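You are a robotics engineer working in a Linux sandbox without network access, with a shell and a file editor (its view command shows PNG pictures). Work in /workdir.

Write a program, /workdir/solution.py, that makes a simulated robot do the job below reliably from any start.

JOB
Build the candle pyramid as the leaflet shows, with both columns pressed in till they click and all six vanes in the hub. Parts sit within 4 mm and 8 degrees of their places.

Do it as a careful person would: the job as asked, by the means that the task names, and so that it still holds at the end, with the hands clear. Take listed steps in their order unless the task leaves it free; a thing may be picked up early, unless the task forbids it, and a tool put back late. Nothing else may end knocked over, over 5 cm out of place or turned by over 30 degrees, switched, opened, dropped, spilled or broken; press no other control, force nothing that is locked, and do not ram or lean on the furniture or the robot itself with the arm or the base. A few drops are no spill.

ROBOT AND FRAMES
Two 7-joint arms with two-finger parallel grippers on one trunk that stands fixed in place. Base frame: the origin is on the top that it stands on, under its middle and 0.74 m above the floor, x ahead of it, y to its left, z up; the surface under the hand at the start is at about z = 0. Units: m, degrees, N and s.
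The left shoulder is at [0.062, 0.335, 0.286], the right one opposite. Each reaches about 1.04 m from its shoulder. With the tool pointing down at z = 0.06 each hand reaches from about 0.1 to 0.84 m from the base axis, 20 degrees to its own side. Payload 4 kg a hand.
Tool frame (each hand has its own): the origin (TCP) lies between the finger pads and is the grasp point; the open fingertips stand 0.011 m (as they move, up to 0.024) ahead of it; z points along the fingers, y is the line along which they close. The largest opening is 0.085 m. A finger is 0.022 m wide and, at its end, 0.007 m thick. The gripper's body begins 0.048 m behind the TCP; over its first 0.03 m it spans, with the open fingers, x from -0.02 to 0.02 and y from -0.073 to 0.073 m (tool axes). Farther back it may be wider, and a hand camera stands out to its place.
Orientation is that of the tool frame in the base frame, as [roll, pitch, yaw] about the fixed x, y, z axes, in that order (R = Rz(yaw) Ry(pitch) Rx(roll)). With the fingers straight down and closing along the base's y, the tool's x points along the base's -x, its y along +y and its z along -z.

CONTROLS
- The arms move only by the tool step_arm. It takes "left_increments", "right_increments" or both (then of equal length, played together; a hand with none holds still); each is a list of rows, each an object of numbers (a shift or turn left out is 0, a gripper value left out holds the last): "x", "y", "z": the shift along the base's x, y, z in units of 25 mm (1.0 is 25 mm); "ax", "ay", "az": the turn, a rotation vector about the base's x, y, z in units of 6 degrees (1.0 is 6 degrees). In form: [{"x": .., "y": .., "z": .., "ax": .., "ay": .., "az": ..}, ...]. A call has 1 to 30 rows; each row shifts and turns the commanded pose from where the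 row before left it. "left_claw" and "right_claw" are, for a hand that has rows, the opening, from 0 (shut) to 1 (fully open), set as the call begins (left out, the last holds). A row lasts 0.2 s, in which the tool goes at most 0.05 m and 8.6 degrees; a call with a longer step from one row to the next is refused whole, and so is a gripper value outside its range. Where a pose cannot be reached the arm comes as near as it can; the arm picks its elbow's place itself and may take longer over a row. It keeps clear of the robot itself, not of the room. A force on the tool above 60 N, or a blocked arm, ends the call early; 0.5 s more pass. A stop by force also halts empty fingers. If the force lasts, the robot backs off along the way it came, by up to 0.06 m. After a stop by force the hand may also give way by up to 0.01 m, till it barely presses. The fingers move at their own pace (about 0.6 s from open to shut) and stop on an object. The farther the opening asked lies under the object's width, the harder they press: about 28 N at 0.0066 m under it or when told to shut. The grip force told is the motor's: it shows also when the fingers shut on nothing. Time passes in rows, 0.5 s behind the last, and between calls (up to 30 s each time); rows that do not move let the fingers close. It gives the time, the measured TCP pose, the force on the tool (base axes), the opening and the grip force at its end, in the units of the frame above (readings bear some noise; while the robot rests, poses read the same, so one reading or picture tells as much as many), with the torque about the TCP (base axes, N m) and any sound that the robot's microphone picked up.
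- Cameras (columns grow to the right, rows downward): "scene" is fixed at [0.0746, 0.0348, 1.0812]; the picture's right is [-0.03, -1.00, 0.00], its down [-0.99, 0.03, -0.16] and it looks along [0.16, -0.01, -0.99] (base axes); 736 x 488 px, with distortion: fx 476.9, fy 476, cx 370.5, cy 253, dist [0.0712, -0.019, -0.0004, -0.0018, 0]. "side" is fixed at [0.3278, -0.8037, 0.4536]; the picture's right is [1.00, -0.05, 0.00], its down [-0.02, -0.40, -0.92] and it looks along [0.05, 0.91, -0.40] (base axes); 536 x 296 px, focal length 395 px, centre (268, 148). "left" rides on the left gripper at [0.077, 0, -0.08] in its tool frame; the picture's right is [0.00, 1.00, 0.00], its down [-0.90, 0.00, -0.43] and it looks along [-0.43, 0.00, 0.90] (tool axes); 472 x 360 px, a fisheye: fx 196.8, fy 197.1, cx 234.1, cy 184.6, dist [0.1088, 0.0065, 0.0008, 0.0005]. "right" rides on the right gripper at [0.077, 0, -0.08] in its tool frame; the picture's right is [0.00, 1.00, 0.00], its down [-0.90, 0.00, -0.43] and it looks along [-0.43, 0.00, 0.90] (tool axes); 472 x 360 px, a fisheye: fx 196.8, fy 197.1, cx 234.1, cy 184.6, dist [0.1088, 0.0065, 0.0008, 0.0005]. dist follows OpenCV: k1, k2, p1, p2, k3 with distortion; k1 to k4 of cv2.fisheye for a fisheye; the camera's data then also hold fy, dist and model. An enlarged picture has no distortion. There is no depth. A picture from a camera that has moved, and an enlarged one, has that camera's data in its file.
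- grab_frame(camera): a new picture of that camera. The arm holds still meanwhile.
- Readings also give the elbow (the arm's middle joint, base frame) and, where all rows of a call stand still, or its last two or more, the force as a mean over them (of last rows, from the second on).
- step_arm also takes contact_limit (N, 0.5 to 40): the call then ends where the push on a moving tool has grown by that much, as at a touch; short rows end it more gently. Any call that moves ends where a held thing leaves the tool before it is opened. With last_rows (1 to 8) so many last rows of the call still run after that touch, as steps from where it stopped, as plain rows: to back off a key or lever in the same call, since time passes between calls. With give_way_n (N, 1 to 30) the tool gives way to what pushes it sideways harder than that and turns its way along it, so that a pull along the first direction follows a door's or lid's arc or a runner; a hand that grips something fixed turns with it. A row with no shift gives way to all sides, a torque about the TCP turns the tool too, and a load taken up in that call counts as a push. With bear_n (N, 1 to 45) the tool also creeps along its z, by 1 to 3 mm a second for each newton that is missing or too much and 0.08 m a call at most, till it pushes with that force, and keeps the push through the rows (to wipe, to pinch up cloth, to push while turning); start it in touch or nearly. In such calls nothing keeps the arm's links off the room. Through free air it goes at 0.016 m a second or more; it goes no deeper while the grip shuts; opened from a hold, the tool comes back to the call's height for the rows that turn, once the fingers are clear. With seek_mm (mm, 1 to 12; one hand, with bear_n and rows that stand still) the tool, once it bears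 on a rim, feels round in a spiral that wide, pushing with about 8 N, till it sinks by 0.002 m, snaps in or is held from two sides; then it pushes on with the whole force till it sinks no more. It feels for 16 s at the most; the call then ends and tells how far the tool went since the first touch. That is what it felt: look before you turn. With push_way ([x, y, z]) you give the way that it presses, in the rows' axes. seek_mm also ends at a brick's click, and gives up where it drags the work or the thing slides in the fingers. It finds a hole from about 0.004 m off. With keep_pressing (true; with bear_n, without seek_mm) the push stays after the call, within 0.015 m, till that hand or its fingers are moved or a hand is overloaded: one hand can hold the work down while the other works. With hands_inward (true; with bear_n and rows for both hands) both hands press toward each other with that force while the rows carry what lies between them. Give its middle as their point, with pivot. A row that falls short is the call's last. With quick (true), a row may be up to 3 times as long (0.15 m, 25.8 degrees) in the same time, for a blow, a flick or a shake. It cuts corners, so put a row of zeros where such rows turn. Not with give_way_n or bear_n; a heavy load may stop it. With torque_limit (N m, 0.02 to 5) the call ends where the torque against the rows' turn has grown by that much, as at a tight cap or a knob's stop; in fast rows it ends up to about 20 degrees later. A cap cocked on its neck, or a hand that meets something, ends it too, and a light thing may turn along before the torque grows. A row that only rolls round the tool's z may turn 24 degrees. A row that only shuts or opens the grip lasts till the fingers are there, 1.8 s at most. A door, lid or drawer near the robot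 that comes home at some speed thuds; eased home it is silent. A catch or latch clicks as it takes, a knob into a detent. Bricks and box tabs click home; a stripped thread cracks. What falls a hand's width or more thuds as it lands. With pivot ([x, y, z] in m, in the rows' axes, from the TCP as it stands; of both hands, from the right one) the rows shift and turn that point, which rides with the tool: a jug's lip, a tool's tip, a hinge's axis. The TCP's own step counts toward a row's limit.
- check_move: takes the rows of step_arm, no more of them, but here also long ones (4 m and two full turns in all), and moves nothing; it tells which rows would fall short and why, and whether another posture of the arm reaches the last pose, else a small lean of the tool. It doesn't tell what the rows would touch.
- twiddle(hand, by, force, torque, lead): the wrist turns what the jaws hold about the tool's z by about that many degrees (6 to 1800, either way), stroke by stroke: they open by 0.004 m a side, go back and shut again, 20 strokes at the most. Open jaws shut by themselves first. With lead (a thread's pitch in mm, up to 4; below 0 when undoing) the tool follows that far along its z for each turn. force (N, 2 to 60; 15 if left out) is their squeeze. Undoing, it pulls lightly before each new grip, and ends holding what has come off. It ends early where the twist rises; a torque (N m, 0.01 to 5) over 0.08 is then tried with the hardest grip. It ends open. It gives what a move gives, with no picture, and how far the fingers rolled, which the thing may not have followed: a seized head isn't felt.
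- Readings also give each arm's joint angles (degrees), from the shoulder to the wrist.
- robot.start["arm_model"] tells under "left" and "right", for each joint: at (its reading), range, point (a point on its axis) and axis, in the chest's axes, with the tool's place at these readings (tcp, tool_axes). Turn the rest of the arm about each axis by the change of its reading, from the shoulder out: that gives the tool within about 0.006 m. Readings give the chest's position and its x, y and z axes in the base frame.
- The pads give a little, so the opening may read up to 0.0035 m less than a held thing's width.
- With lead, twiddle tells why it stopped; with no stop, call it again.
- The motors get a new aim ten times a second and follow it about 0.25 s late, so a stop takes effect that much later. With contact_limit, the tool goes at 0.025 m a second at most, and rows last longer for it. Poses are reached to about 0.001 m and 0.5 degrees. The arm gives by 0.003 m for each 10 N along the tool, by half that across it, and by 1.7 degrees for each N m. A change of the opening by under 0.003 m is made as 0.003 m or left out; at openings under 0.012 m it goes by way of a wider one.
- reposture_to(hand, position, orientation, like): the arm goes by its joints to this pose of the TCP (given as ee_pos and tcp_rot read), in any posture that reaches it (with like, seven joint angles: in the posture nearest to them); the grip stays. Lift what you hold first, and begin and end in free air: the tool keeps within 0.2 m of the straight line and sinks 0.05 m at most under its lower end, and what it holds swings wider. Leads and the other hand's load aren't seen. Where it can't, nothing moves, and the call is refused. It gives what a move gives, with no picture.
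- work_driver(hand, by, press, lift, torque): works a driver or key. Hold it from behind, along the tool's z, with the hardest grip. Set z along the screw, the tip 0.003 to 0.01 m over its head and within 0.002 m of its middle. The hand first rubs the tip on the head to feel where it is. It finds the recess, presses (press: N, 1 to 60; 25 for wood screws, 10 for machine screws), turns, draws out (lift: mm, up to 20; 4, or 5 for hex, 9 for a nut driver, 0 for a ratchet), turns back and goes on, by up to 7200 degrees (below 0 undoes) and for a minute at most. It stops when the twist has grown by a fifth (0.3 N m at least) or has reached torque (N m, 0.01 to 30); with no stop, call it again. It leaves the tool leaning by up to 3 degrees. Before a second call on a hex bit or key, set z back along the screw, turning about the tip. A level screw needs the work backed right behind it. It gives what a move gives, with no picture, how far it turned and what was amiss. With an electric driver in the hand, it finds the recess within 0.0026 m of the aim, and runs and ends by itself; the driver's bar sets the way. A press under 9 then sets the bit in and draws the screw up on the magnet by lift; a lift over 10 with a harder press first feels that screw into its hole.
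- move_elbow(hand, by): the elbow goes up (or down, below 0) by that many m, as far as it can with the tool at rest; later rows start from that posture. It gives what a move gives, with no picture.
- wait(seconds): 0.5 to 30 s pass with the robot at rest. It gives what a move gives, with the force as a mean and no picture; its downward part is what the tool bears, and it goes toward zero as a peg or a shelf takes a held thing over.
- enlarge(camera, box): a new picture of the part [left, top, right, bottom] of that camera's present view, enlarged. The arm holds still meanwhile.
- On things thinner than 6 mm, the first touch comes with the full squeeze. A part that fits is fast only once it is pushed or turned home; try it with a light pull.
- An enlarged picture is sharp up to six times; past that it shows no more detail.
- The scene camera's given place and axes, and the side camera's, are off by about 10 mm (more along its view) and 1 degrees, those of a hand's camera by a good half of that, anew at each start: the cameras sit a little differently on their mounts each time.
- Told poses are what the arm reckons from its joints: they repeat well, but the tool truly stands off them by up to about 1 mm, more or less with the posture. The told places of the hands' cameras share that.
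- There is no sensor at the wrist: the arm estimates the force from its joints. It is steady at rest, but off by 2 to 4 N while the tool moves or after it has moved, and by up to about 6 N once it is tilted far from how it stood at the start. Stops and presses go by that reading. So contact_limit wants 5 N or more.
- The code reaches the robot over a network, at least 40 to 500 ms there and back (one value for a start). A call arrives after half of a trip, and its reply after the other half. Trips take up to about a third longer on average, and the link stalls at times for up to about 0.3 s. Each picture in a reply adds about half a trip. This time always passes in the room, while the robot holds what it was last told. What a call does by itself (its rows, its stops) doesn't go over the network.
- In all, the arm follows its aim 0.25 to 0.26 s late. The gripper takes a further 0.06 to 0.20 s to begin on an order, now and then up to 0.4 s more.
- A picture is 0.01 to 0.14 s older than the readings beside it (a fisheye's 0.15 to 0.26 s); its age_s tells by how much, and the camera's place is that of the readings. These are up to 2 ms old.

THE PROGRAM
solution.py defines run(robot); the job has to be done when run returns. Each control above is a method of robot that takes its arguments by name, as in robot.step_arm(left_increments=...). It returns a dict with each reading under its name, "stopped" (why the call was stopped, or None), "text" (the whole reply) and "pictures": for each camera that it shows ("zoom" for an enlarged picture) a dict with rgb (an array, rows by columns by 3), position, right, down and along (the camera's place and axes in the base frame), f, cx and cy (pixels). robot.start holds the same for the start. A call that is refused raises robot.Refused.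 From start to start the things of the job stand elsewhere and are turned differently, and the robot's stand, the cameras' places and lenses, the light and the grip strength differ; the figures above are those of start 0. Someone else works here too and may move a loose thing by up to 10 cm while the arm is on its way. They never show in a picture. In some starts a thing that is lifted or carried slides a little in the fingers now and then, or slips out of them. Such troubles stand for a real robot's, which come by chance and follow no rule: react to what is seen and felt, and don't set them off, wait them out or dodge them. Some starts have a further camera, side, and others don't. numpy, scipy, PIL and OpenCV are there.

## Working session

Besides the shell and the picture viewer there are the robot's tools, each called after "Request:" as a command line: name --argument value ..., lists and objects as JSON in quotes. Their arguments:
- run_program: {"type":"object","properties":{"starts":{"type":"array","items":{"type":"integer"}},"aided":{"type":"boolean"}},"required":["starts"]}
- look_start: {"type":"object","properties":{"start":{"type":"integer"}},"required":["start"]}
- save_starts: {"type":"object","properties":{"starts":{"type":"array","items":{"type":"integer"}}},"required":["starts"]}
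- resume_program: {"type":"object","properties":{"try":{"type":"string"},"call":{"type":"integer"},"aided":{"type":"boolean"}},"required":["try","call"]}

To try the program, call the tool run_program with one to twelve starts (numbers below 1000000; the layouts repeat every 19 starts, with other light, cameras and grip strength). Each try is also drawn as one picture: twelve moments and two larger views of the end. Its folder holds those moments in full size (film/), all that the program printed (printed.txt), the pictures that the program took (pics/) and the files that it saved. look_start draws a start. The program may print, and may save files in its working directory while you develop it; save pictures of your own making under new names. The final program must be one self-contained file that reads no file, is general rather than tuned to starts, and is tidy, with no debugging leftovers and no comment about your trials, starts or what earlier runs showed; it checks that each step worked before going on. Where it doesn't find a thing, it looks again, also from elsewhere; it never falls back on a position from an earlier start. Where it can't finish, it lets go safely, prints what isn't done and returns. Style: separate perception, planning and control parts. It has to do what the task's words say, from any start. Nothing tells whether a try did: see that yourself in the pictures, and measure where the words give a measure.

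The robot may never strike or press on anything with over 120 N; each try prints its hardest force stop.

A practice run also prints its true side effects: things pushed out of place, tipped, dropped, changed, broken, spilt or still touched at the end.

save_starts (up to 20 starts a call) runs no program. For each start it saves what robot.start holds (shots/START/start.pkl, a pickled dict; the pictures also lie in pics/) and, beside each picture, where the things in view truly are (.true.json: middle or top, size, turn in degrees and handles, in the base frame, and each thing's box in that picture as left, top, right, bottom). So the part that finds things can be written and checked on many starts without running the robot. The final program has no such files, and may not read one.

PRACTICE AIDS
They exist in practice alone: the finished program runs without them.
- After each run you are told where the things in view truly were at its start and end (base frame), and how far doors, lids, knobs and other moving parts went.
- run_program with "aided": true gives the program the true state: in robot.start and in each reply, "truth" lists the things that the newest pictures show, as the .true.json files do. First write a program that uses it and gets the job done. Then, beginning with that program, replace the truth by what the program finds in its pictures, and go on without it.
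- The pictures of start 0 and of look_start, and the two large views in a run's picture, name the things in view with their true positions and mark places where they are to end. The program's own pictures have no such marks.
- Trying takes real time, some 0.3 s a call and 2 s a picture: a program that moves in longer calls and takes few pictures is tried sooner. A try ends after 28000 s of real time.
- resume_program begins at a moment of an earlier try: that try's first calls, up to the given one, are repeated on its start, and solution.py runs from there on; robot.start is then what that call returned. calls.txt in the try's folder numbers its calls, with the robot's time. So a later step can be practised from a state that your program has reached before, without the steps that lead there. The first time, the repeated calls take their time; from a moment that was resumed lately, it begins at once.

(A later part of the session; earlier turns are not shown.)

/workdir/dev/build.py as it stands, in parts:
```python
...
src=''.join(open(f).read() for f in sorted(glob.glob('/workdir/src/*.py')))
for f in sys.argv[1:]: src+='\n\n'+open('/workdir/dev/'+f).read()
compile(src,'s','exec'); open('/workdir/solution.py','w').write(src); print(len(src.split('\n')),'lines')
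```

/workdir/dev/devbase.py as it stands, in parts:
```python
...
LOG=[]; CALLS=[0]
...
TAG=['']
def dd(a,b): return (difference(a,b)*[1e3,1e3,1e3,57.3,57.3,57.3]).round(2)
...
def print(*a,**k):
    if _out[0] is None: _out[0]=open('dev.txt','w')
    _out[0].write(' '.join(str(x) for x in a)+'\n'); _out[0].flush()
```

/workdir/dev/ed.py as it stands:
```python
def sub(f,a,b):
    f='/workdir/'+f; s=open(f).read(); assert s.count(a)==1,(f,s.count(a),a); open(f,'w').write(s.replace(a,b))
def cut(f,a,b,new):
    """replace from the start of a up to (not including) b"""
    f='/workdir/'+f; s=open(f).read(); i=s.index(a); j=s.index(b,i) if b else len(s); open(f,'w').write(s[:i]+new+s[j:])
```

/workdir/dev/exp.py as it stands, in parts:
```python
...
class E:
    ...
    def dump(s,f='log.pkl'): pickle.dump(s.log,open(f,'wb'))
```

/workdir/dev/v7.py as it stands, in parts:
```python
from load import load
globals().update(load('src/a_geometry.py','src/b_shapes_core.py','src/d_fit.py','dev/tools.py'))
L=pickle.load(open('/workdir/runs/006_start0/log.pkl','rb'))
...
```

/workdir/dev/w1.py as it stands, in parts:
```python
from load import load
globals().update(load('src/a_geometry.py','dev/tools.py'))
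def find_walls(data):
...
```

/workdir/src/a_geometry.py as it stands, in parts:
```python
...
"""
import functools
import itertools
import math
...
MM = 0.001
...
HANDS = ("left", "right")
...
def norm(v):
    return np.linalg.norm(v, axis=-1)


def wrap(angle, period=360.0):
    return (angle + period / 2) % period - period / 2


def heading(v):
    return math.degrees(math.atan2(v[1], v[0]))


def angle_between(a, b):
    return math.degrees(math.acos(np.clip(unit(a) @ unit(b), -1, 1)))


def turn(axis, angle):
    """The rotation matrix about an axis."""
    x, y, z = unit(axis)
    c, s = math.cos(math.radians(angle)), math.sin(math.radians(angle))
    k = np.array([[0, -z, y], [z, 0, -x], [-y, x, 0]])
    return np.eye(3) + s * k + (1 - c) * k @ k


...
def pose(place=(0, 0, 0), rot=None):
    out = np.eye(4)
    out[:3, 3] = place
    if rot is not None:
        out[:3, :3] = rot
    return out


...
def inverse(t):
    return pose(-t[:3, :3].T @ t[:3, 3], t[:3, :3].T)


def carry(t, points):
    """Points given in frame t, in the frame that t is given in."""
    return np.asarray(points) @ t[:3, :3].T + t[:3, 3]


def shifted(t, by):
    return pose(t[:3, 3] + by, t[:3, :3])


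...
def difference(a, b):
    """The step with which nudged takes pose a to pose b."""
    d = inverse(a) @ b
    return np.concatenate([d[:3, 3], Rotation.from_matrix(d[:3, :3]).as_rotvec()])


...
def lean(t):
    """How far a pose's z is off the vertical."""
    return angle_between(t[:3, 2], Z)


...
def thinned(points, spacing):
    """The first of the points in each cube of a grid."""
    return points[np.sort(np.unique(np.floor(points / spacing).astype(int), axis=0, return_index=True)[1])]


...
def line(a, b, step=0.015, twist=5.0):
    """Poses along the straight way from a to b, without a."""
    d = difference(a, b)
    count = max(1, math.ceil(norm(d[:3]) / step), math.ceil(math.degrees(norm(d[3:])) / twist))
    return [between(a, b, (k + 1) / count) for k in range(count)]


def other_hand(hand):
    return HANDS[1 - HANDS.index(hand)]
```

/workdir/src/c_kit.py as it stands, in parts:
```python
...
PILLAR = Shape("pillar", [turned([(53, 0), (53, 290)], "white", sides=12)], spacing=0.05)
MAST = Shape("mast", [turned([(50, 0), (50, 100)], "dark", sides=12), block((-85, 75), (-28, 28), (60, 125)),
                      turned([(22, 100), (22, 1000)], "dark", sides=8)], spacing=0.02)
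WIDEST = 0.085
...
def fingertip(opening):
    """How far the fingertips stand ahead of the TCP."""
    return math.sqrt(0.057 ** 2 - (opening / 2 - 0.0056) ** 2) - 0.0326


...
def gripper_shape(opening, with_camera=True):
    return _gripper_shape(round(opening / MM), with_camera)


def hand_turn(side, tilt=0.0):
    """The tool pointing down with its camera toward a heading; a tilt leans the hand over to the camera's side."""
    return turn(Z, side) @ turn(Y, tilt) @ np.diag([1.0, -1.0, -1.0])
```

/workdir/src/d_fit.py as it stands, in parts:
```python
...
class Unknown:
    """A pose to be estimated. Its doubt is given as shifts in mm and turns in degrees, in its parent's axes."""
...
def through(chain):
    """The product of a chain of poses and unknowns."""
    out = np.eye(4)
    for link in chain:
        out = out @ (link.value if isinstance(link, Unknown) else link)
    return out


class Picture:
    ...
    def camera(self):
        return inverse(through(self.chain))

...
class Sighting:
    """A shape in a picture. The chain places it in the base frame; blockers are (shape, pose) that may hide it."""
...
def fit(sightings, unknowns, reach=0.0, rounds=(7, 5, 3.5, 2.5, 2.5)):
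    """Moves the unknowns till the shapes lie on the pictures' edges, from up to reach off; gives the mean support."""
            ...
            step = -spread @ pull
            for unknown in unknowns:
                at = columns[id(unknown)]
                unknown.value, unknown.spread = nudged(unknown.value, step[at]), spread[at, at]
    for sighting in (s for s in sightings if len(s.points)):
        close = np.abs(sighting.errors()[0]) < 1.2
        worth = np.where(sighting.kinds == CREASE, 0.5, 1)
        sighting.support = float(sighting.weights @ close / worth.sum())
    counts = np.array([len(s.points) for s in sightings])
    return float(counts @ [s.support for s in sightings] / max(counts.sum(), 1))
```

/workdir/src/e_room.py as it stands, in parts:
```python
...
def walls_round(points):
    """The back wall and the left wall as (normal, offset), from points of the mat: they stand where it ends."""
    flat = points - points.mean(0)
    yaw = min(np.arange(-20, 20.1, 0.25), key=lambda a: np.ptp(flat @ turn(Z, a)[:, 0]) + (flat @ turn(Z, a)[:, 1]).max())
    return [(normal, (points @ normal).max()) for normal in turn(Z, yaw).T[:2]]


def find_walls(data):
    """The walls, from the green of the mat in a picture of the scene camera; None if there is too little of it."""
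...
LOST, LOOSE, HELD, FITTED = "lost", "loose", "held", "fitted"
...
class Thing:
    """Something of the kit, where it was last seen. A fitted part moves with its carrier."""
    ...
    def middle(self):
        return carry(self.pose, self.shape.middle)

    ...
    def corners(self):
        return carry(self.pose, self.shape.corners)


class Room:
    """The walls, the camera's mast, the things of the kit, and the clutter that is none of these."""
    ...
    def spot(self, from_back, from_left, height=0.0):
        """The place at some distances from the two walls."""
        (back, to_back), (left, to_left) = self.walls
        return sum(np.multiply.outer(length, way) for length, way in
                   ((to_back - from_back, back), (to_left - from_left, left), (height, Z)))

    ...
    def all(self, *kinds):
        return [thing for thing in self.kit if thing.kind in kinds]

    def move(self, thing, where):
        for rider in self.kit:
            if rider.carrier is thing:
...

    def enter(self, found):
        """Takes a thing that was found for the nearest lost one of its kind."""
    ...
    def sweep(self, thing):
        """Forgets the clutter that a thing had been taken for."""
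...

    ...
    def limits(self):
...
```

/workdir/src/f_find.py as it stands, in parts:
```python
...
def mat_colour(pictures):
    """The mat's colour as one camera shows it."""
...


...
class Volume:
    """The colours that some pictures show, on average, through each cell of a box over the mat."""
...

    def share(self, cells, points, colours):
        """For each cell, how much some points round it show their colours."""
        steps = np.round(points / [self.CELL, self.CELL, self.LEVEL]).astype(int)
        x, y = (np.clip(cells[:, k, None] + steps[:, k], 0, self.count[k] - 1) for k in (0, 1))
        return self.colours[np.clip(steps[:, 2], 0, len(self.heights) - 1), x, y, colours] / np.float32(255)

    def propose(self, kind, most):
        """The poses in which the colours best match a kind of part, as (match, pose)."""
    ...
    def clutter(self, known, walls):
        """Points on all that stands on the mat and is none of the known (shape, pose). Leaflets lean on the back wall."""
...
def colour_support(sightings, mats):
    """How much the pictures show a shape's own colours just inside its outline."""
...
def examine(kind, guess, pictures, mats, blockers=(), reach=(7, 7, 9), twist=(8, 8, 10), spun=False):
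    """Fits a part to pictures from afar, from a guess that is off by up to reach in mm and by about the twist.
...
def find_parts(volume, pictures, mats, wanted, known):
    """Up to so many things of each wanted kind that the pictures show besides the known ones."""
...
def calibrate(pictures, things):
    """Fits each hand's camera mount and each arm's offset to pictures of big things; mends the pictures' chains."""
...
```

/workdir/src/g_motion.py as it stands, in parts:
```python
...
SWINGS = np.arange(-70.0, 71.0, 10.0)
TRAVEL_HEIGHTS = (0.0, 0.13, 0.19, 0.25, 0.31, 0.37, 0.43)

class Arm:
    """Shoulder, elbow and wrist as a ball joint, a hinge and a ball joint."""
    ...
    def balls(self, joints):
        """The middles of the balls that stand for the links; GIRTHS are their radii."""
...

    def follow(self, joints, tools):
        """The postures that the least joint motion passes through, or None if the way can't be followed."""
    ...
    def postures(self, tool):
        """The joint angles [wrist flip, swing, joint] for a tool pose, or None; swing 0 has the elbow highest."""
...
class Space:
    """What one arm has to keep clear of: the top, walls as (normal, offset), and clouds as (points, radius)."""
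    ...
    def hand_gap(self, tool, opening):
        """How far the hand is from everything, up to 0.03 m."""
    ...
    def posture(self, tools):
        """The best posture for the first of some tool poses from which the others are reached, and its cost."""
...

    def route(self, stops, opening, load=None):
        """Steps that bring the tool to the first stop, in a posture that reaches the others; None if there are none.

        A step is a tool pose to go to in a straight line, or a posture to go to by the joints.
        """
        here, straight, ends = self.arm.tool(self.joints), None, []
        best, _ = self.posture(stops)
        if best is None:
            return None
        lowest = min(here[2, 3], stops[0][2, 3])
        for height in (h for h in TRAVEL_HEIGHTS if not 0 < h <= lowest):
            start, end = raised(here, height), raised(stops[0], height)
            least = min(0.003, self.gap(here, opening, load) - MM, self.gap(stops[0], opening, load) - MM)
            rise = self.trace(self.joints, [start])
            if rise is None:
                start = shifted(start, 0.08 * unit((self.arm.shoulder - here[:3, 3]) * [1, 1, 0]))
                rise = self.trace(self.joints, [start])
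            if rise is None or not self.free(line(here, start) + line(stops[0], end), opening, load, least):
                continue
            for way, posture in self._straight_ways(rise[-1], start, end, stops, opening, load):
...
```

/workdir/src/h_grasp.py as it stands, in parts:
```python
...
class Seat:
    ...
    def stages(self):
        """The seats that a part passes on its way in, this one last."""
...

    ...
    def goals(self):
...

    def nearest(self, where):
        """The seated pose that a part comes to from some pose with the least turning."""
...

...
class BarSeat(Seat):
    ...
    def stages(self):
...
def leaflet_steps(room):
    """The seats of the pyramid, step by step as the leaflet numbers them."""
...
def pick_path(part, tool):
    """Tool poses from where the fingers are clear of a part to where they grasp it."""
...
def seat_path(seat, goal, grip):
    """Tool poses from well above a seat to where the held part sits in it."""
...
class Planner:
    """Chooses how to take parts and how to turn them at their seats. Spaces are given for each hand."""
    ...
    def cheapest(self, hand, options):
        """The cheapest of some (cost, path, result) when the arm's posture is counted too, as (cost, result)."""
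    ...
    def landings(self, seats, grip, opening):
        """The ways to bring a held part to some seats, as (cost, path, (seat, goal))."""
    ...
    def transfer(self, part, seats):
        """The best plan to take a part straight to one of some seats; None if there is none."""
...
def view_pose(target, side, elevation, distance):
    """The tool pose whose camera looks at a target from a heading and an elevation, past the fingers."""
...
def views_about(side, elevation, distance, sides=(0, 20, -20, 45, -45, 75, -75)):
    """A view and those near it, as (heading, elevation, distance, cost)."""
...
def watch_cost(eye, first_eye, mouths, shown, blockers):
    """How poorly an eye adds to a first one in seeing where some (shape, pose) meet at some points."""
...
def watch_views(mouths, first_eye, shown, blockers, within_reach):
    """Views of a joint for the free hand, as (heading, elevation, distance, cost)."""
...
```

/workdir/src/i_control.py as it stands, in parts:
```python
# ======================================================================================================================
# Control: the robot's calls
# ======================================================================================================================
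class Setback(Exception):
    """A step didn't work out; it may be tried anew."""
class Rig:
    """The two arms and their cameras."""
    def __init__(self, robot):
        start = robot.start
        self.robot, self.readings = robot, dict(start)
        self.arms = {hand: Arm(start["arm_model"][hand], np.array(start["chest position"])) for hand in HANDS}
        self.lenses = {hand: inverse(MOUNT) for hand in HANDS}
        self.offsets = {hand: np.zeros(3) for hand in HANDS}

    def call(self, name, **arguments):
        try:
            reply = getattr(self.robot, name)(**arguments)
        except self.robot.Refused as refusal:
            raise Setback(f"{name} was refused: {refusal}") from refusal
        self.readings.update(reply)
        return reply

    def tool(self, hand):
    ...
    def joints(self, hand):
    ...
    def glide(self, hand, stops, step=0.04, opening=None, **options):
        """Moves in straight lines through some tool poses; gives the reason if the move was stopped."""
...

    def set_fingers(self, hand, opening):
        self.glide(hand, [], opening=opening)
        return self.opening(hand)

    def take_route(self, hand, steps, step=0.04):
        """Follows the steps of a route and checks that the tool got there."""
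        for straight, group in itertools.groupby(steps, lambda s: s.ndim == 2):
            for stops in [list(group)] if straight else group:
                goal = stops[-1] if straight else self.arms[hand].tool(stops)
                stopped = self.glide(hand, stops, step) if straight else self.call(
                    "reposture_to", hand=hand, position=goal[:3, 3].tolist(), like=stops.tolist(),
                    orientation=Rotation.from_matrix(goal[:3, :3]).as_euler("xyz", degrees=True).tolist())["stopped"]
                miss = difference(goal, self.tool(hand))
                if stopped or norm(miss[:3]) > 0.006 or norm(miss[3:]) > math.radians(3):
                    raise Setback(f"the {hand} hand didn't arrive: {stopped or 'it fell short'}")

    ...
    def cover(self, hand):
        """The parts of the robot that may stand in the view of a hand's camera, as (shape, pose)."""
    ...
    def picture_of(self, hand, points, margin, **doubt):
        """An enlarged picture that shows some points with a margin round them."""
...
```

```bash
cd /workdir/dev && python3 - <<'E'
from ed import *
f='src/g_motion.py'
sub(f,'''    def route(self, stops, opening, load=None):
        """Steps that bring the tool to the first stop, in a posture that reaches the others; None if there are none.

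        A step is a tool pose to go to in a straight line, or a posture to go to by the joints.
''','''    def route(self, stops, opening, load, floor):
        """Steps that bring the tool to the first stop, in a posture that reaches the others; None if there are none.

        A step is a tool pose to go to in a straight line, or a posture to go to by the joints.
        Hand and load travel above the floor.
''')
sub(f,'''        for height in (h for h in TRAVEL_HEIGHTS if not 0 < h <= lowest):
''','''        floor += 0.025 if load is None else max(0.025, -(load @ here[2, :3]).min(), -(load @ stops[0][2, :3]).min())
        floor = max(lowest, floor if norm(here[:2, 3] - stops[0][:2, 3]) > 0.04 else 0)
        for height in [floor, *(h for h in TRAVEL_HEIGHTS if h > floor + 0.02)]:
''')
sub(f,'TRAVEL_HEIGHTS = (0.0, 0.13,','TRAVEL_HEIGHTS = (0.13,')
f='src/i_control.py'
sub(f,'# Control: the robot\'s calls','# Control 1: the robot\'s calls')
sub(f,'''        self.offsets = {hand: np.zeros(3) for hand in HANDS}
''','''        self.offsets = {hand: np.zeros(3) for hand in HANDS}
        self.clicks = 0
''')
sub(f,'''        self.readings.update(reply)
''','''        self.readings.update(reply)
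        self.clicks += "click" in reply["text"].lower()
''')
sub(f,'''    def set_fingers(''','''    def settle(self, hand, goal, step=0.012, within=0.15 * MM):
        """Goes to a pose nearby and makes up for what the arm falls short."""
        for _ in range(4):
            stopped = self.glide(hand, [goal], step)
            if stopped:
                raise Setback(f"the {hand} hand was stopped: {stopped}")
            if norm(difference(goal, self.tool(hand))[:3]) < within:
                return
        if norm(difference(goal, self.tool(hand))[:3]) > within + 0.002:
            raise Setback(f"the {hand} hand fell short")

    def set_fingers(''')
sub(f,'''hand=hand, position=goal[:3, 3].tolist(), like=stops.tolist(),''','''hand=hand, position=goal[:3, 3].tolist(), like=stops.tolist(),''')
E
cat > ../src/j_mover.py <<'E'


class Mover:
    """Brings the hands to poses by planned routes, and points their cameras.

    A load is what a hand holds, as points in its tool's frame. A claim is the tool poses that it is about to go to.
    """

    def __init__(self, rig, room):
        self.rig, self.room = rig, room
        self.loads, self.claims = {hand: None for hand in HANDS}, {hand: [] for hand in HANDS}

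    def body(self, hand):
        """An arm with its hand and load, where it is and where it is about to be, as clouds."""
        rig, arm, load, clouds = self.rig, self.rig.arms[hand], self.loads[hand], []
        for tool in [rig.tool(hand), *self.claims[hand]]:
            path = arm.follow(rig.joints(hand), line(rig.tool(hand), tool))
            clouds += [(arm.balls(rig.joints(hand) if path is None else path[-1]), Arm.GIRTHS + 0.02),
                       (carry(tool, gripper_shape(rig.opening(hand)).skin), 0.012),
                       *([] if load is None else [(carry(tool, load), 0.005)])]
        return clouds

    def space(self, hand, but=(), alone=False):
        """What a hand has to keep clear of, leaving out some things; alone leaves out the other arm."""
        other = self.rig.arms[other_hand(hand)]
        clouds = self.room.clouds(*but) + [(np.linspace(other.shoulder * [1, 1, 0], other.shoulder, 8), 0.07)]
        clouds += [] if alone else self.body(other_hand(hand))
        return Space(self.rig.arms[hand], self.rig.joints(hand), clouds, self.room.limits())

    def planner(self, *but):
        return Planner({hand: self.space(hand, but, alone=True) for hand in HANDS})

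    def _try_route(self, hand, stops, opening=0.0):
        space, alone, load = self.space(hand), self.space(hand, alone=True), self.loads[hand]
        span = max(self.rig.opening(hand), opening)
        if any(space.hand_gap(stop, span) < min(0.01, alone.hand_gap(stop, span)) for stop in stops):
            return False
        floor = 0.025 + max((t.corners[:, 2].max() for t in self.room.things if t.state == LOOSE), default=0)
        route = space.route(stops, span, load, floor)
        if route:
            self.rig.take_route(hand, route, 0.04 if load is None else 0.028)
        return bool(route)

    def go(self, hand, stops, opening=0.0):
        """Goes to the first stop, so that the others can be reached from there; the other arm makes way if it must."""
        if not self._try_route(hand, stops, opening):
            if not (self.park(other_hand(hand)) and self._try_route(hand, stops, opening)):
                raise Setback(f"the {hand} hand found no free way")

    def park(self, hand):
        """Takes a hand up and out to its own side."""
        side = heading(self.rig.tool(hand)[:3, 0])
        across = (0.16, 0.24) if hand == "left" else (1.15, 1.05)
        space = self.space(hand)
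        tools = [pose(self.room.spot(back, left, 0.36), hand_turn(way))
                 for left in across for back in (0.33, 0.42) for way in (side, 0, 180, 90, -90)]
        for tool in sorted(tools, key=lambda t: space.posture([t])[1] + 0.1 * abs(wrap(heading(t[:3, 0]) - side)))[:8]:
            if space.hand_gap(tool, WIDEST) > 0.025 and self._try_route(hand, [tool]):
                return True
        return False

    def within_reach(self, hand):
        """A quick test of whether a hand can stand at a tool pose."""
        space, opening = self.space(hand), self.rig.opening(hand)
        return lambda tool: space.arm.postures(tool) is not None and space.hand_gap(tool, opening) > 0.025

    def aim(self, hand, target, views):
        """Points a camera at a target from the best that can be reached of some (heading, elevation, distance, cost).

        The other arm makes way if it must, unless it holds something.
        """
        for _ in range(2):
            space, fits, options = self.space(hand), self.within_reach(hand), []
            for *view, cost in sorted(views, key=lambda entry: entry[3]):
                tool = view_pose(target, *view)
                if len(options) > 5 and cost > sorted(options)[2][0] - 10:
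                    break
                if fits(tool):
                    options.append((cost + 0.7 * space.posture([tool])[1], len(options), tool))
            if any(cost < math.inf and self._try_route(hand, [tool]) for cost, _, tool in sorted(options)[:6]):
                return True
            if self.loads[other_hand(hand)] is not None or not self.park(other_hand(hand)):
                break
        return False
E
cat > ../src/k_scout.py <<'E'


# ======================================================================================================================
# Control 2: taking pictures to keep track of the things
# ======================================================================================================================

BOARDS = ("base", "holder", "rack")
OVERVIEWS = (("left", 0.25, 90), ("right", 0.85, -90), ("left", 0.35, 0), ("right", 0.78, 0), ("left", 0.5, 170),
             ("right", 0.65, -170))
PLAY = {"base": ((1.5, 1.5, 0.3), (0.1, 0.1, 1)), "turntable": (0.7, (2, 2, 8)), "column": (0.7, (0.6, 0.6, 0.1)),
        "hub": ((1.5, 1.5, 0.7), (2, 2, 8))}


class Scout:
    """Finds the things, and measures them from close by."""

    def __init__(self, rig, room, mover):
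        self.rig, self.room, self.mover, self.mats = rig, room, mover, {}

    def _overview(self, turned_by):
        """Pictures of the whole work top from both hands."""
        pictures = []
        for hand, from_left, side in OVERVIEWS:
            if self.mover.aim(hand, self.room.spot(0.42, from_left), views_about(side + turned_by, 74, 0.46)):
                pictures += [self.rig.picture(hand, [x, y, x + 150, y + 125]) for x in (90, 228) for y in (0, 110)]
        if {picture.hand for picture in pictures} != set(HANDS):
            raise Setback("the cameras found no view of the work top")
        return pictures

    def _views_of(self, place, radius, views):
        """Pictures of what lies round a place, from some (hand, heading, elevation, distance)."""
        return [self.rig.picture_of(hand, place[None], radius) for hand, *view in views
                if self.mover.aim(hand, place, views_about(*view))]

    def _bounds(self):
        return self.room.spot(0.79, 1.25), self.room.spot(-0.03, -0.04)

    def first_survey(self, turned_by):
        """Finds the boards, calibrates the cameras on them, and then finds the parts, the walls and the clutter."""
        rig, room, pictures = self.rig, self.room, self._overview(turned_by)
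        self.mats = {hand: mat_colour([p for p in pictures if p.hand == hand]) for hand in HANDS}
        volume = Volume(pictures, self.mats, *self._bounds(), top=0.025)
        guesses = {kind: proposals[0][1] for kind in BOARDS if (proposals := volume.propose(kind, 3))}
        close = "base" in guesses and self._views_of(guesses["base"][:3, 3], 0.15, [
            (hand, side + turned_by, 55, 0.44) for hand, side in (("right", -110), ("right", -10), ("left", 110), ("left", 10))])
        if not close:
            raise Setback("the base wasn't seen")
        pictures += close
        boards = [examine(kind, guess, close[-1:] if kind == "base" else pictures, self.mats, (), (14, 14, 0.2), (0.1, 0.1, 5))
                  for kind, guess in guesses.items()]
        lenses, offsets, support = calibrate(pictures, boards)
        if support < 0.6:
            raise Setback("the cameras couldn't be calibrated")
        rig.lenses, rig.offsets = {hand: lens.value for hand, lens in lenses.items()}, offsets
        for board in boards:
            room.enter(board)
        volume = Volume(pictures, self.mats, *self._bounds())
        self._find_lost(volume, pictures)
        room.walls = walls_round(volume.mat())
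        feet = [(MAST, np.eye(4)), *((PILLAR, pose(arm.shoulder * [1, 1, 0])) for arm in rig.arms.values())]
        room.clutter = volume.clutter(room.blockers() + feet, room.walls)

    def _find_lost(self, volume, pictures):
        room = self.room
        wanted = collections.Counter(thing.kind for thing in room.kit if thing.state == LOST)
        for found in find_parts(volume, pictures, self.mats, wanted, room.things):
            room.sweep(room.enter(found))

    def _update(self, pictures, low, high):
        """Checks the loose things in a box against some pictures, and looks there for the lost ones."""
        room = self.room
        for thing in (t for t in room.things if t.state == LOOSE):
            if (low[:2] < thing.middle[:2]).all() and (thing.middle[:2] < high[:2]).all():
                seen = examine(thing.kind, thing.pose, pictures, self.mats, room.blockers(thing), (3, 3, 1), 2, spun=True)
                if seen.score > 0.5:
                    room.move(thing, seen.pose)
                elif seen.score > 0:
                    thing.state = LOST
        self._find_lost(Volume(pictures, self.mats, low, high), pictures)

    def survey(self, turned_by=0.0):
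        self._update(self._overview(turned_by), *self._bounds())

    def search(self, place, turned_by=0.0):
        """Looks for lost things round a place on the top."""
        place = place * [1, 1, 0]
        hand = min(HANDS, key=lambda h: abs(norm(self.rig.arms[h].shoulder[:2] - place[:2]) - 0.35))
        pictures = self._views_of(place, 0.17, [(hand, side + turned_by, 66, 0.42) for side in (-120, 0, 120)])
        if len(pictures) > 1:
            self._update(pictures, place - 0.16, place + 0.16)

    def confirm(self, hand, part):
        """Measures a loose part anew from a hand that hovers over it; whether it was there."""
        shape, picture = part.shape, self.rig.picture_of(hand, part.corners, 0.012)
        place = Unknown(part.pose @ pose(shape.middle), (4, 4, 0.7), (1.5, 1.5, 6))
        sighting = Sighting(picture, shape, [place, pose(-shape.middle)], self.room.blockers(part))
        part.score = fit([sighting], [place], 0.01) * min(1.0, 0.5 + colour_support([sighting], self.mats))
        if part.score > 0.4:
            part.pose = place.value @ pose(-shape.middle)
        return part.score > 0.4

    def watch(self, hand, part, stage):
        """Puts the free hand's camera where it sees how a held part meets its seat; whether that could be done."""
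        rig, watcher, mouths = self.rig, other_hand(hand), stage.mouths()
        shown = [(thing.shape, thing.pose) for thing in (part, *stage.guides)]
        blockers = self.room.blockers(*stage.guides) + rig.cover(watcher)[1:]
        first_eye, present = rig.camera(hand)[:3, 3], carry(inverse(rig.camera(watcher)), mouths.mean(0))
        views = watch_views(mouths, first_eye, shown, blockers, self.mover.within_reach(watcher))
        if views and norm(present) < 0.32 and angle_between(present, turn(X, 16) @ Z) < 14:
            if watch_cost(rig.camera(watcher)[:3, 3], first_eye, mouths, shown, blockers) < 25 + min(v[3] for v in views):
                return True
        return self.mover.aim(watcher, mouths.mean(0), views)

    def measure(self, part, chain, stage, hands, reach):
        """Fits a part and its seat's guides together to new pictures; gives the support of each.

        The part is placed by a chain with one unknown. The first hand is the one that works.
        """
        rig, room, mouths = self.rig, self.room, stage.mouths()
        points = np.vstack([mouths, carry(part.pose, MOUTHS.get(part.kind, np.zeros((1, 3))) * MM)])
        pictures = [rig.picture_of(hand, points, 0.03, shift=shift, twist=twist)
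                    for hand, shift, twist in zip(hands, (0.3, 0.8), (0.05, 0.15))]
        places = {guide: Unknown(guide.pose, *PLAY[guide.kind]) for guide in stage.guides}
        own = [Sighting(picture, part.shape, chain, room.blockers(part)) for picture in pictures]
        guides = [Sighting(picture, guide.shape, [place], [*room.blockers(guide, part), (part.shape, part.pose)])
                  for picture in pictures for guide, place in places.items()]
        unknowns = [*(link for link in chain if isinstance(link, Unknown)), *places.values(), *(p.wobble for p in pictures)]
        fit(own + guides, unknowns, reach)
        supports = support_of(own), support_of(guides)
        if supports[1] > 0.3:
            for guide, place in places.items():
                room.move(guide, place.value)
        return supports
E
cat > ../src/l_fitter.py <<'E'


# ======================================================================================================================
# Control 3: taking a part and fitting it
# ======================================================================================================================

class Fitter:
    """One hand's work with one part, as a plan has it. The grip is the part's pose in the tool's frame."""

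    def __init__(self, scout, plan):
        self.rig, self.room, self.mover, self.scout = scout.rig, scout.room, scout.mover, scout
        self.plan, self.hand, self.part, self.grip = plan, plan.hand, plan.part, plan.grip

    @property
    def tool(self):
        return self.rig.tool(self.hand)

    @property
    def holds(self):
        return -0.004 < self.rig.opening(self.hand) - self.plan.grasp.width < 0.003

    def _follow(self):
        """Keeps the part's pose with the hand, as long as it is in the fingers."""
        if not self.holds:
            raise Setback(f"the {self.part.kind} isn't in the fingers")
        self.part.pose = self.tool @ self.grip
        self.mover.loads[self.hand] = carry(self.grip, thinned(self.part.shape.skin, 0.003))

    def pick(self):
        """Hovers over the part, looks at it again, grasps it and lifts it clear."""
        rig, hand, part, plan = self.rig, self.hand, self.part, self.plan
        path = pick_path(part, part.pose @ plan.tool)
        self.mover.go(hand, [path[0], path[-1]], plan.opening)
        rig.set_fingers(hand, plan.opening)
        for _ in range(3):
            if not self.scout.confirm(hand, part):
                part.state = LOST
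                raise Setback(f"the {part.kind} isn't where it was")
            planned, path = path, pick_path(part, part.pose @ plan.tool)
            if norm(planned[-1][:3, 3] - path[-1][:3, 3]) < 0.003:
                break
            rig.settle(hand, path[0], within=MM)
        rig.settle(hand, path[0], within=2 * MM)
        rig.glide(hand, [path[2]], 0.005, contact_limit=9)
        if norm(self.tool[:3, 3] - path[2][:3, 3]) > 0.004:
            rig.glide(hand, [path[0]], 0.01)
            part.state = LOST
            raise Setback(f"the fingers met something on their way to the {part.kind}")
        rig.settle(hand, path[2], 0.004, 0.3 * MM)
        rig.settle(hand, path[3], 0.003, 0.5 * MM)
        part.state = HELD
        rig.set_fingers(hand, 0)
        self._follow()
        rig.glide(hand, [shifted(self.tool, 0.03 * Z)], 0.006)
        self._follow()

    def _measure(self, stage, hands, reach):
        """Measures how the part lies in the fingers, and where its seat is."""
        self._follow()
        pads = pose((fingertip(self.plan.grasp.width) - 0.006) * Z)
        slip = Unknown(pads, (2, 0.3, 2), (1, 5, 1.5))
        own, guides = self.scout.measure(self.part, [self.tool, slip, inverse(pads) @ self.grip], stage, hands, reach)
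        if own > 0.25:
            self.grip = slip.value @ inverse(pads) @ self.grip
        self._follow()
        return own > 0.25 and guides > 0.3

    def _tool_at(self, stage, height):
        """The tool's pose when the part stands that high over its seat."""
        return stage.nearest(self.part.pose) @ pose(height * Z) @ inverse(self.grip)

    def _line_up(self, stage):
        """Brings the part just over the mouth of its seat, by what both cameras see."""
        self.rig.settle(self.hand, self._tool_at(stage, stage.depth + 0.012), within=MM)
        self._follow()
        self.mover.claims[self.hand] = [self._tool_at(stage, height) for height in (0, stage.depth + 0.07)]
        hands = [self.hand, other_hand(self.hand)][:1 + self.scout.watch(self.hand, self.part, stage)]
        self.mover.claims[self.hand] = []
        for look, reach in enumerate((0.006, 0.002, 0.002, 0.002)):
            if not self._measure(stage, hands, reach):
                raise Setback(f"the {self.part.kind} and its seat weren't seen well")
            goal = self._tool_at(stage, stage.depth + 0.003)
            miss = carry(goal @ self.grip, np.zeros(3)) - self.part.pose[:3, 3]
            self.rig.settle(self.hand, goal, 0.004)
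            self._follow()
            if look and norm(miss[:2]) < 0.5 * MM:
                break
        return hands

    def _height(self, stage):
        """How high the held part stands over its seat."""
        self._follow()
        return carry(inverse(stage.pose), self.part.pose[:3, 3])[2]

    def _lower(self, stage):
        """Lowers the part gently into its seat; how far it has stayed over it."""
        goal = self._tool_at(stage, 0)
        for limit in (6, 8, 12):
            self.rig.glide(self.hand, [goal], 0.0012, contact_limit=limit)
            if self._height(stage) < 0.8 * MM:
                break
        return self._height(stage)

    def _click(self, stage):
        """Presses the part home, harder and harder till it clicks."""
        way = (-stage.pose[:3, 2]).tolist()
        for force in (20, 33, 45):
            if self.rig.clicks == self.clicks:
                self.rig.glide(self.hand, [], bear_n=force, push_way=way)
        return self.rig.clicks > self.clicks

    def insert(self, seats):
        """Takes the held part to the best of some seats and puts it in; gives that seat and the hands that watched."""
        rig, hand, planner = self.rig, self.hand, self.mover.planner()
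        _, landing = planner.cheapest(hand, planner.landings(seats, self.grip, self.plan.grasp.release))
        if landing is None:
            raise Setback(f"the {self.part.kind} can't be brought to its seat as it is held")
        seat, goal = landing
        path = seat_path(seat, goal, self.grip)
        self.mover.go(hand, [path[0], path[-1]])
        self._measure(seat.stages[0], [hand], 0.012)
        self.clicks = rig.clicks
        for stage in seat.stages:
            for _ in range(3):
                hands = self._line_up(stage)
                if self._lower(stage) < stage.depth - 0.003:
                    break
            else:
                raise Setback(f"the {self.part.kind} didn't go in")
        if self.part.kind == "column":
            self._click(seat)
        return seat, hands

    def let_go(self):
        """Opens the fingers and draws them up till they are clear."""
        rig, hand, part = self.rig, self.hand, self.part
        self._follow()
        rig.set_fingers(hand, self.plan.grasp.release)
        self.mover.loads[hand], part.state = None, LOOSE
        tips = carry(self.tool, gripper_shape(rig.opening(hand)).corners)[:, 2].min()
        rig.glide(hand, [shifted(self.tool, (part.corners[:, 2].max() + 0.02 - tips) * Z)], 0.008)

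    def check(self, seat, hands):
        """Looks whether the part sits in its seat, and books it there if it does."""
        part = self.part
        place = Unknown(part.pose, 1.5, (3, 3, 4))
        own, guides = self.scout.measure(part, [place], seat, hands, 0.003)
        part.pose = place.value
        off = difference(seat.nearest(part.pose), part.pose)
        if own < 0.25 or norm(off[:3]) > 0.03 or math.degrees(norm(off[3:])) > 6:
            part.state = LOST
            raise Setback(f"the {part.kind} doesn't sit in its seat")
        part.state, part.carrier, seat.part = FITTED, seat.carrier, part
E
cat > ../src/m_job.py <<'E'


# ======================================================================================================================
# The job
# ======================================================================================================================

class Job:
    """Goes through the leaflet's steps."""

    def __init__(self, robot):
        self.rig = Rig(robot)
        self.room = Room(find_walls(robot.start["pictures"]["scene"]))
        self.mover = Mover(self.rig, self.room)
        self.scout = Scout(self.rig, self.room, self.mover)
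        self.steps = leaflet_steps(self.room)

    def choose(self, seats):
        """A plan for one of the parts that belong in some seats."""
        parts = [part for part in self.room.all(*seats[0].kinds) if part.state == LOOSE]
        for part in sorted(parts, key=lambda p: -lean(p.pose)):
            plan = self.mover.planner(part).transfer(part, seats)
            if plan:
                return plan
        raise Setback(f"no {seats[0].kinds[0]} can be taken")

    def fit_one(self, seats):
        fitter = Fitter(self.scout, self.choose(seats))
        fitter.pick()
        seat, hands = fitter.insert(seats)
        fitter.let_go()
        fitter.check(seat, hands)

    def build(self):
        for seats in self.steps:
            while open_seats := [seat for seat in seats if seat.part is None]:
                self.fit_one(open_seats)


def run(robot):
    job = Job(robot)
    job.scout.first_survey(0)
    job.build()
E
python3 - <<'E'
import sys; sys.path.insert(0,'/workdir/dev')
from ed import *
sub('src/a_geometry.py','import functools\n','import collections\nimport functools\n')
sub('src/d_fit.py','''    counts = np.array([len(s.points) for s in sightings])
    return float(''','''    return support_of(sightings)


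def support_of(sightings):
    """The share of the edges in view on which the pictures had an edge at the last fit."""
    counts = np.array([len(s.points) for s in sightings])
    return float(''')
sub('src/f_find.py','''    def share(self, cells''','''    def mat(self):
        """Points of the bare mat."""
        return self.places(np.argwhere(ndimage.binary_opening(self.colours[0, ..., 0] > 150, iterations=2)))

    def share(self, cells''')
E
cat > /workdir/dev/trace.py <<'E'
import copy, os
def mm(v): return (np.asarray(v)*1e3).round(1)
def wrapm(cls,name,after=None,before=None):
    f=getattr(cls,name)
    def g(self,*a,**k):
        c=before(self,*a,**k) if before else None
        r=f(self,*a,**k)
        if after: after(self,r,c,*a,**k)
        return r
    setattr(cls,name,g)
VERB=[2]
def T(rig): return 't%.0f c%d'%(rig.readings['t'],CALLS[0])
wrapm(Job,'choose',lambda s,p,c,*a:print('\nPLAN',T(s.rig),p.part.kind,mm(p.part.middle),'lean %.0f'%lean(p.part.pose),p.hand,'cost %.0f/%.0f'%(p.grasp.cost,p.cost),'tilt %.0f side %.0f'%(180-lean(p.part.pose@p.tool),heading((p.part.pose@p.tool)[:3,0])),'cpu %.1f'%(time.process_time()-c)),lambda s,*a:time.process_time())
wrapm(Scout,'confirm',lambda s,r,c,h,p:print(' confirm %.2f'%p.score,mm(p.middle-c[0]),'%.1f'%np.degrees(norm(difference(c[1],p.pose)[3:])),'pic',len(LOG)-1),lambda s,h,p:(TAG.__setitem__(0,'confirm'),p.middle,p.pose)[1:])
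def a_meas(s,r,c,part,chain,stage,hands,reach):
    P=through(chain); off=dd(stage.nearest(P),P)
    print(' meas',''.join(h[0] for h in hands),'sup %.2f %.2f'%r,'part',dd(c[0],P).round(1),'guide',dd(c[1],stage.pose).round(1),'off',mm(P[:3,3]-stage.pose[:3,3]),'pic',len(LOG)-len(hands))
    for p in LOG[-len(hands):]: p['shown']=[(part.kind,P)]+[(g.kind,g.pose) for g in stage.guides]; p['others']=[(t.kind,t.pose) for t in s.room.things if t is not part and t not in stage.guides]
wrapm(Scout,'measure',a_meas,lambda s,part,chain,stage,*a:(TAG.__setitem__(0,'meas'),through(chain),stage.pose)[1:])
def a_watch(s,r,c,hand,part,stage):
    d=s.rig.camera(other_hand(hand))[:3,3]-stage.mouths().mean(0); print(' watch',r,T(s.rig),'side %.0f (own %.0f) elev %.0f dist %.2f cpu %.1f'%(heading(d),heading(s.rig.tool(hand)[:3,0]),90-angle_between(d,Z),norm(d),time.process_time()-c))
wrapm(Scout,'watch',a_watch,lambda s,*a:time.process_time())
wrapm(Fitter,'pick',lambda s,r,c:print(' picked',T(s.rig),'opening',mm(s.rig.opening(s.hand))))
wrapm(Fitter,'_lower',lambda s,r,c,st:print(' lower',T(s.rig),'left',mm(r),'side',mm(s.part.pose[:3,3]-st.pose[:3,3])[:2],'F',s.rig.force(s.hand)))
wrapm(Fitter,'_click',lambda s,r,c,st:print(' click',r,T(s.rig),'left',mm(s._height(st)),'F',s.rig.force(s.hand)))
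wrapm(Mover,'park',lambda s,r,c,h:print(' park',h,r,T(s.rig)))
def a_glide(s,r,c,hand,stops,step=.04,*a,**k):
    if VERB[0]>2 and stops and step<.02: print('    glide',mm(stops[-1][:3,3]-c[:3,3]),'miss',mm(s.tool(hand)[:3,3]-stops[-1][:3,3]),'%.2f'%np.degrees(norm(difference(stops[-1],s.tool(hand))[3:])),'F',s.force(hand))
wrapm(Rig,'glide',a_glide,lambda s,hand,*a,**k:s.tool(hand))
def a_survey(s,r,c,*a):
    print('SURVEY',T(s.rig),'lost',[t.kind for t in s.room.kit if t.state==LOST],' '.join('%s%.0f'%(t.kind[:2],100*t.score) for t in s.room.things),'cpu %.0f'%time.process_time())
for n in('first_survey','survey','search'): wrapm(Scout,n,a_survey,lambda s,*a:TAG.__setitem__(0,'survey'))
def state(job):
    """the world model, for resuming"""
    pack=lambda t:None if t is None else job.room.kit.index(t)
    return dict(kit=[(t.pose,t.score,t.state,pack(t.carrier)) for t in job.room.kit],walls=job.room.walls,clutter=job.room.clutter,lenses=job.rig.lenses,offsets=job.rig.offsets,mats=job.scout.mats,seats=[[pack(s.part) for s in g] for g in job.steps],readings={k:v for k,v in job.rig.readings.items() if k!='pictures'},call=CALLS[0])
def restore(job,S):
    kit=job.room.kit
    for t,(p,sc,st,c) in zip(kit,S['kit']): t.pose,t.score,t.state,t.carrier=p,sc,st,None if c is None else kit[c]
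    job.room.walls,job.room.clutter,job.rig.lenses,job.rig.offsets,job.scout.mats=S['walls'],S['clutter'],S['lenses'],S['offsets'],S['mats']
    for g,ps in zip(job.steps,S['seats']):
        for s,p in zip(g,ps): s.part=None if p is None else kit[p]
    CALLS[0]=S['call']
def b_fit(s,*a):
    os.makedirs('st',exist_ok=True); S=state(s); S['clutter']=S['clutter'].astype(np.float32); pickle.dump(S,open('st/%d.pkl'%CALLS[0],'wb')); flush()
def flush():
    os.makedirs('lg',exist_ok=True)
    for i,p in enumerate(LOG):
        if p is not None: pickle.dump(p,open('lg/%d.pkl'%i,'wb')); LOG[i]=None
wrapm(Job,'fit_one',None,b_fit)
RESUME=None
if os.path.exists('/workdir/dev/resume.txt'): RESUME=open('/workdir/dev/resume.txt').read().split()
_run=run
def run(robot):
    t0=time.time()
    try:
        if RESUME:
            S=pickle.load(open(f'/workdir/runs/{RESUME[0]}/st/{RESUME[1]}.pkl','rb')); robot.start={**S['readings'],**robot.start}
            globals()['find_walls']=lambda d:S['walls']; robot.start['pictures']={'scene':None}
            Scout.first_survey=lambda s,*a:None
            _init=Job.__init__
            def init(s,r): _init(s,r); restore(s,S)
            Job.__init__=init
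        _run(robot)
    except Exception: print(traceback.format_exc())
    flush(); print('END real %.0f cpu %.0f calls %d'%(time.time()-t0,time.process_time(),CALLS[0]))
E
cat > /workdir/dev/p1.py <<'E'
"""offline: plan every step from the logged surveys"""
from lg import *
st=pickle.load(open('/workdir/shots/0/start.pkl','rb'))
class R: start=st
for k in map(int,sys.argv[1:]):
    things,cl,W=pickle.load(open(f'/tmp/room{k}.pkl','rb'))
    R.start=pickle.load(open(f'/workdir/shots/{k}/start.pkl','rb')); job=Job(R); room=job.room; room.walls=W; room.clutter=cl
    for t in things: room.enter(Thing(*t))
    print('--',k)
    for seats in job.steps:
        out=[]
        while o:=[s for s in seats if s.part is None]:
            t=time.time()
            try: p=job.choose(o)
            except Setback as e:
                part=[x for x in room.all(*o[0].kinds) if x.state==LOOSE][0]; out.append('NONE %s %s lean %.0f'%(part.kind,part.middle,lean(part.pose))); s=o[0]
            else:
                part,s=p.part,p.seat; out.append('%s %s %.0f/%.0f t%.0f (%.0fs)'%(part.kind[:4],p.hand[0],p.grasp.cost,p.cost,180-lean(part.pose@p.tool),time.time()-t))
            part.pose=s.goals()[0]; part.state,part.carrier,s.part=FITTED,s.carrier,part
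        print('  ',' | '.join(out))
E
cd /workdir/dev; export OPENBLAS_NUM_THREADS=1; python3 p1.py 2 6 8 10 > /tmp/o1 2>&1 & python3 p1.py 5 11 16 18 > /tmp/o2 2>&1; wait; cat /tmp/o1 /tmp/o2
```

```text
-- 2
   colu r 0/32 t0 (1s) | colu l 0/21 t0 (0s)
   turn r 0/26 t0 (0s)
   tree l 13/96 t25 (5s) | tree l 29/274 t45 (15s) | NONE toadstool [ 0.246 -0.361  0.018] lean 0
   cand r 0/54 t1 (1s) | cand r 0/57 t1 (1s) | cand r 0/66 t1 (1s) | cand r 0/87 t0 (0s)
   bar r 0/92 t0 (0s)
   knob r 0/62 t0 (1s) | NONE knob [ 0.108 -0.274  0.008] lean 0
   hub r 0/41 t0 (0s)
   vane r 10/131 t25 (1s) | vane r 18/128 t23 (1s) | vane r 10/124 t24 (1s) | vane l 10/109 t18 (1s) | vane l 10/87 t5 (1s) | NONE vane [ 0.08  -0.117  0.007] lean 38
-- 6
   colu r 0/43 t0 (0s) | colu l 0/25 t0 (0s)
   turn r 0/25 t0 (0s)
   tree l 13/87 t25 (6s) | NONE tree [ 0.315 -0.494  0.009] lean 98 | NONE toadstool [ 0.435 -0.219  0.008] lean 82
   cand r 0/46 t1 (1s) | cand r 0/63 t1 (1s) | cand r 0/61 t1 (1s) | cand r 12/81 t15 (1s)
   bar r 0/54 t0 (0s)
   knob l 22/90 t15 (3s) | NONE knob [ 0.057 -0.409  0.008] lean 0
   hub l 0/37 t0 (0s)
   vane r 48/167 t30 (0s) | vane r 10/185 t24 (1s) | vane r 10/119 t18 (1s) | vane r 10/102 t5 (1s) | vane l 10/99 t5 (1s) | NONE vane [0.12  0.03  0.007] lean 38
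-- 8
   colu l 0/31 t0 (1s) | colu r 0/33 t0 (0s)
   turn l 0/37 t0 (0s)
   toad l 0/54 t25 (1s) | tree r 29/155 t45 (7s) | NONE tree [ 0.358 -0.304  0.027] lean 0
   cand l 0/46 t2 (1s) | cand r 0/46 t1 (1s) | cand l 0/54 t1 (1s) | cand l 0/58 t1 (0s)
   bar l 0/64 t0 (0s)
   knob l 0/75 t0 (1s) | NONE knob [ 0.136 -0.34   0.008] lean 0
   hub l 24/85 t30 (1s)
   vane r 18/137 t23 (0s) | vane l 10/127 t24 (1s) | vane l 10/133 t18 (2s) | vane r 18/127 t14 (2s) | NONE vane [0.254 0.437 0.007] lean 30 | NONE vane [0.197 0.22  0.007] lean 30
-- 10
   colu l 0/30 t0 (0s) | colu l 0/26 t0 (0s)
   turn r 0/31 t0 (0s)
   toad l 0/61 t25 (1s) | tree r 29/168 t45 (8s) | NONE tree [ 0.156 -0.272  0.027] lean 0
   cand l 0/42 t2 (1s) | cand r 0/46 t2 (1s) | cand l 0/51 t1 (1s) | cand l 0/55 t0 (0s)
   bar r 0/80 t0 (0s)
   knob l 22/89 t15 (3s) | knob l 22/97 t15 (1s)
   hub l 24/81 t30 (1s)
   vane r 10/114 t24 (1s) | vane l 10/102 t24 (1s) | vane r 10/106 t18 (1s) | NONE vane [0.127 0.033 0.007] lean 38 | NONE vane [0.105 0.215 0.007] lean 30 | NONE vane [0.37  0.329 0.011] lean 86
-- 5
   colu r 0/26 t0 (1s) | colu r 0/22 t0 (0s)
   turn r 0/22 t0 (0s)
   toad l 0/48 t25 (1s) | tree r 29/162 t45 (8s) | NONE tree [ 0.406 -0.172  0.027] lean 0
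   cand r 0/37 t2 (1s) | cand r 0/37 t1 (1s) | cand r 0/52 t1 (1s) | cand r 0/55 t0 (1s)
   bar r 0/96 t0 (0s)
   knob r 0/62 t0 (1s) | knob r 0/75 t0 (1s)
   hub l 0/64 t0 (0s)
   vane r 18/141 t37 (1s) | vane l 10/126 t38 (1s) | vane r 18/140 t28 (1s) | vane r 18/94 t15 (1s) | NONE vane [0.332 0.554 0.007] lean 38 | NONE vane [0.461 0.639 0.007] lean 37
-- 11
   colu l 0/31 t0 (0s) | colu r 0/36 t0 (0s)
   turn r 0/35 t0 (0s)
   tree l 13/83 t25 (3s) | tree r 29/176 t45 (7s) | NONE toadstool [0.411 0.068 0.008] lean 82
   cand l 0/45 t1 (1s) | cand l 0/55 t1 (1s) | cand r 0/50 t0 (1s) | cand l 0/64 t0 (1s)
   bar l 0/66 t0 (0s)
   knob l 0/72 t0 (1s) | NONE knob [ 0.077 -0.07   0.008] lean 0
   hub l 0/54 t0 (0s)
   vane l 10/142 t24 (2s) | vane r 10/96 t24 (2s) | vane r 48/131 t5 (2s) | NONE vane [0.451 0.213 0.006] lean 29 | NONE vane [0.048 0.215 0.008] lean 37 | NONE vane [0.468 0.441 0.007] lean 38
-- 16
   colu l 0/32 t0 (0s) | colu l 0/25 t0 (0s)
   turn l 0/23 t0 (0s)
   toad l 0/78 t25 (3s) | tree l 29/186 t45 (9s) | NONE tree [ 0.486 -0.027  0.017] lean 54
   cand r 0/67 t2 (1s) | cand r 0/52 t1 (1s) | cand l 0/38 t1 (1s) | cand r 0/67 t1 (0s)
   bar r 40/182 t12 (0s)
   NONE knob [ 0.11  -0.253  0.008] lean 0 | NONE knob [ 0.148 -0.3    0.008] lean 0
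   hub l 12/74 t15 (0s)
   vane r 10/125 t25 (1s) | vane r 10/117 t24 (1s) | NONE vane [0.428 0.102 0.007] lean 38 | NONE vane [0.224 0.269 0.007] lean 38 | NONE vane [0.369 0.342 0.006] lean 36 | NONE vane [0.106 0.047 0.007] lean 38
-- 18
   colu l 0/28 t0 (0s) | colu l 0/24 t0 (0s)
   turn r 0/33 t0 (0s)
   toad r 0/70 t25 (1s) | NONE tree [ 0.529 -0.085  0.008] lean 100 | NONE tree [ 0.502 -0.323  0.027] lean 0
   cand l 0/41 t1 (1s) | cand r 0/58 t1 (1s) | cand r 0/58 t0 (1s) | cand l 0/55 t0 (1s)
   bar r 0/74 t0 (0s)
   knob l 0/67 t0 (1s) | knob l 22/101 t15 (1s)
   hub r 0/37 t0 (0s)
   vane r 10/112 t25 (1s) | vane r 48/164 t23 (1s) | vane r 10/125 t23 (1s) | vane r 38/248 t25 (1s) | vane l 10/123 t17 (1s) | vane l 10/106 t5 (0s)
```

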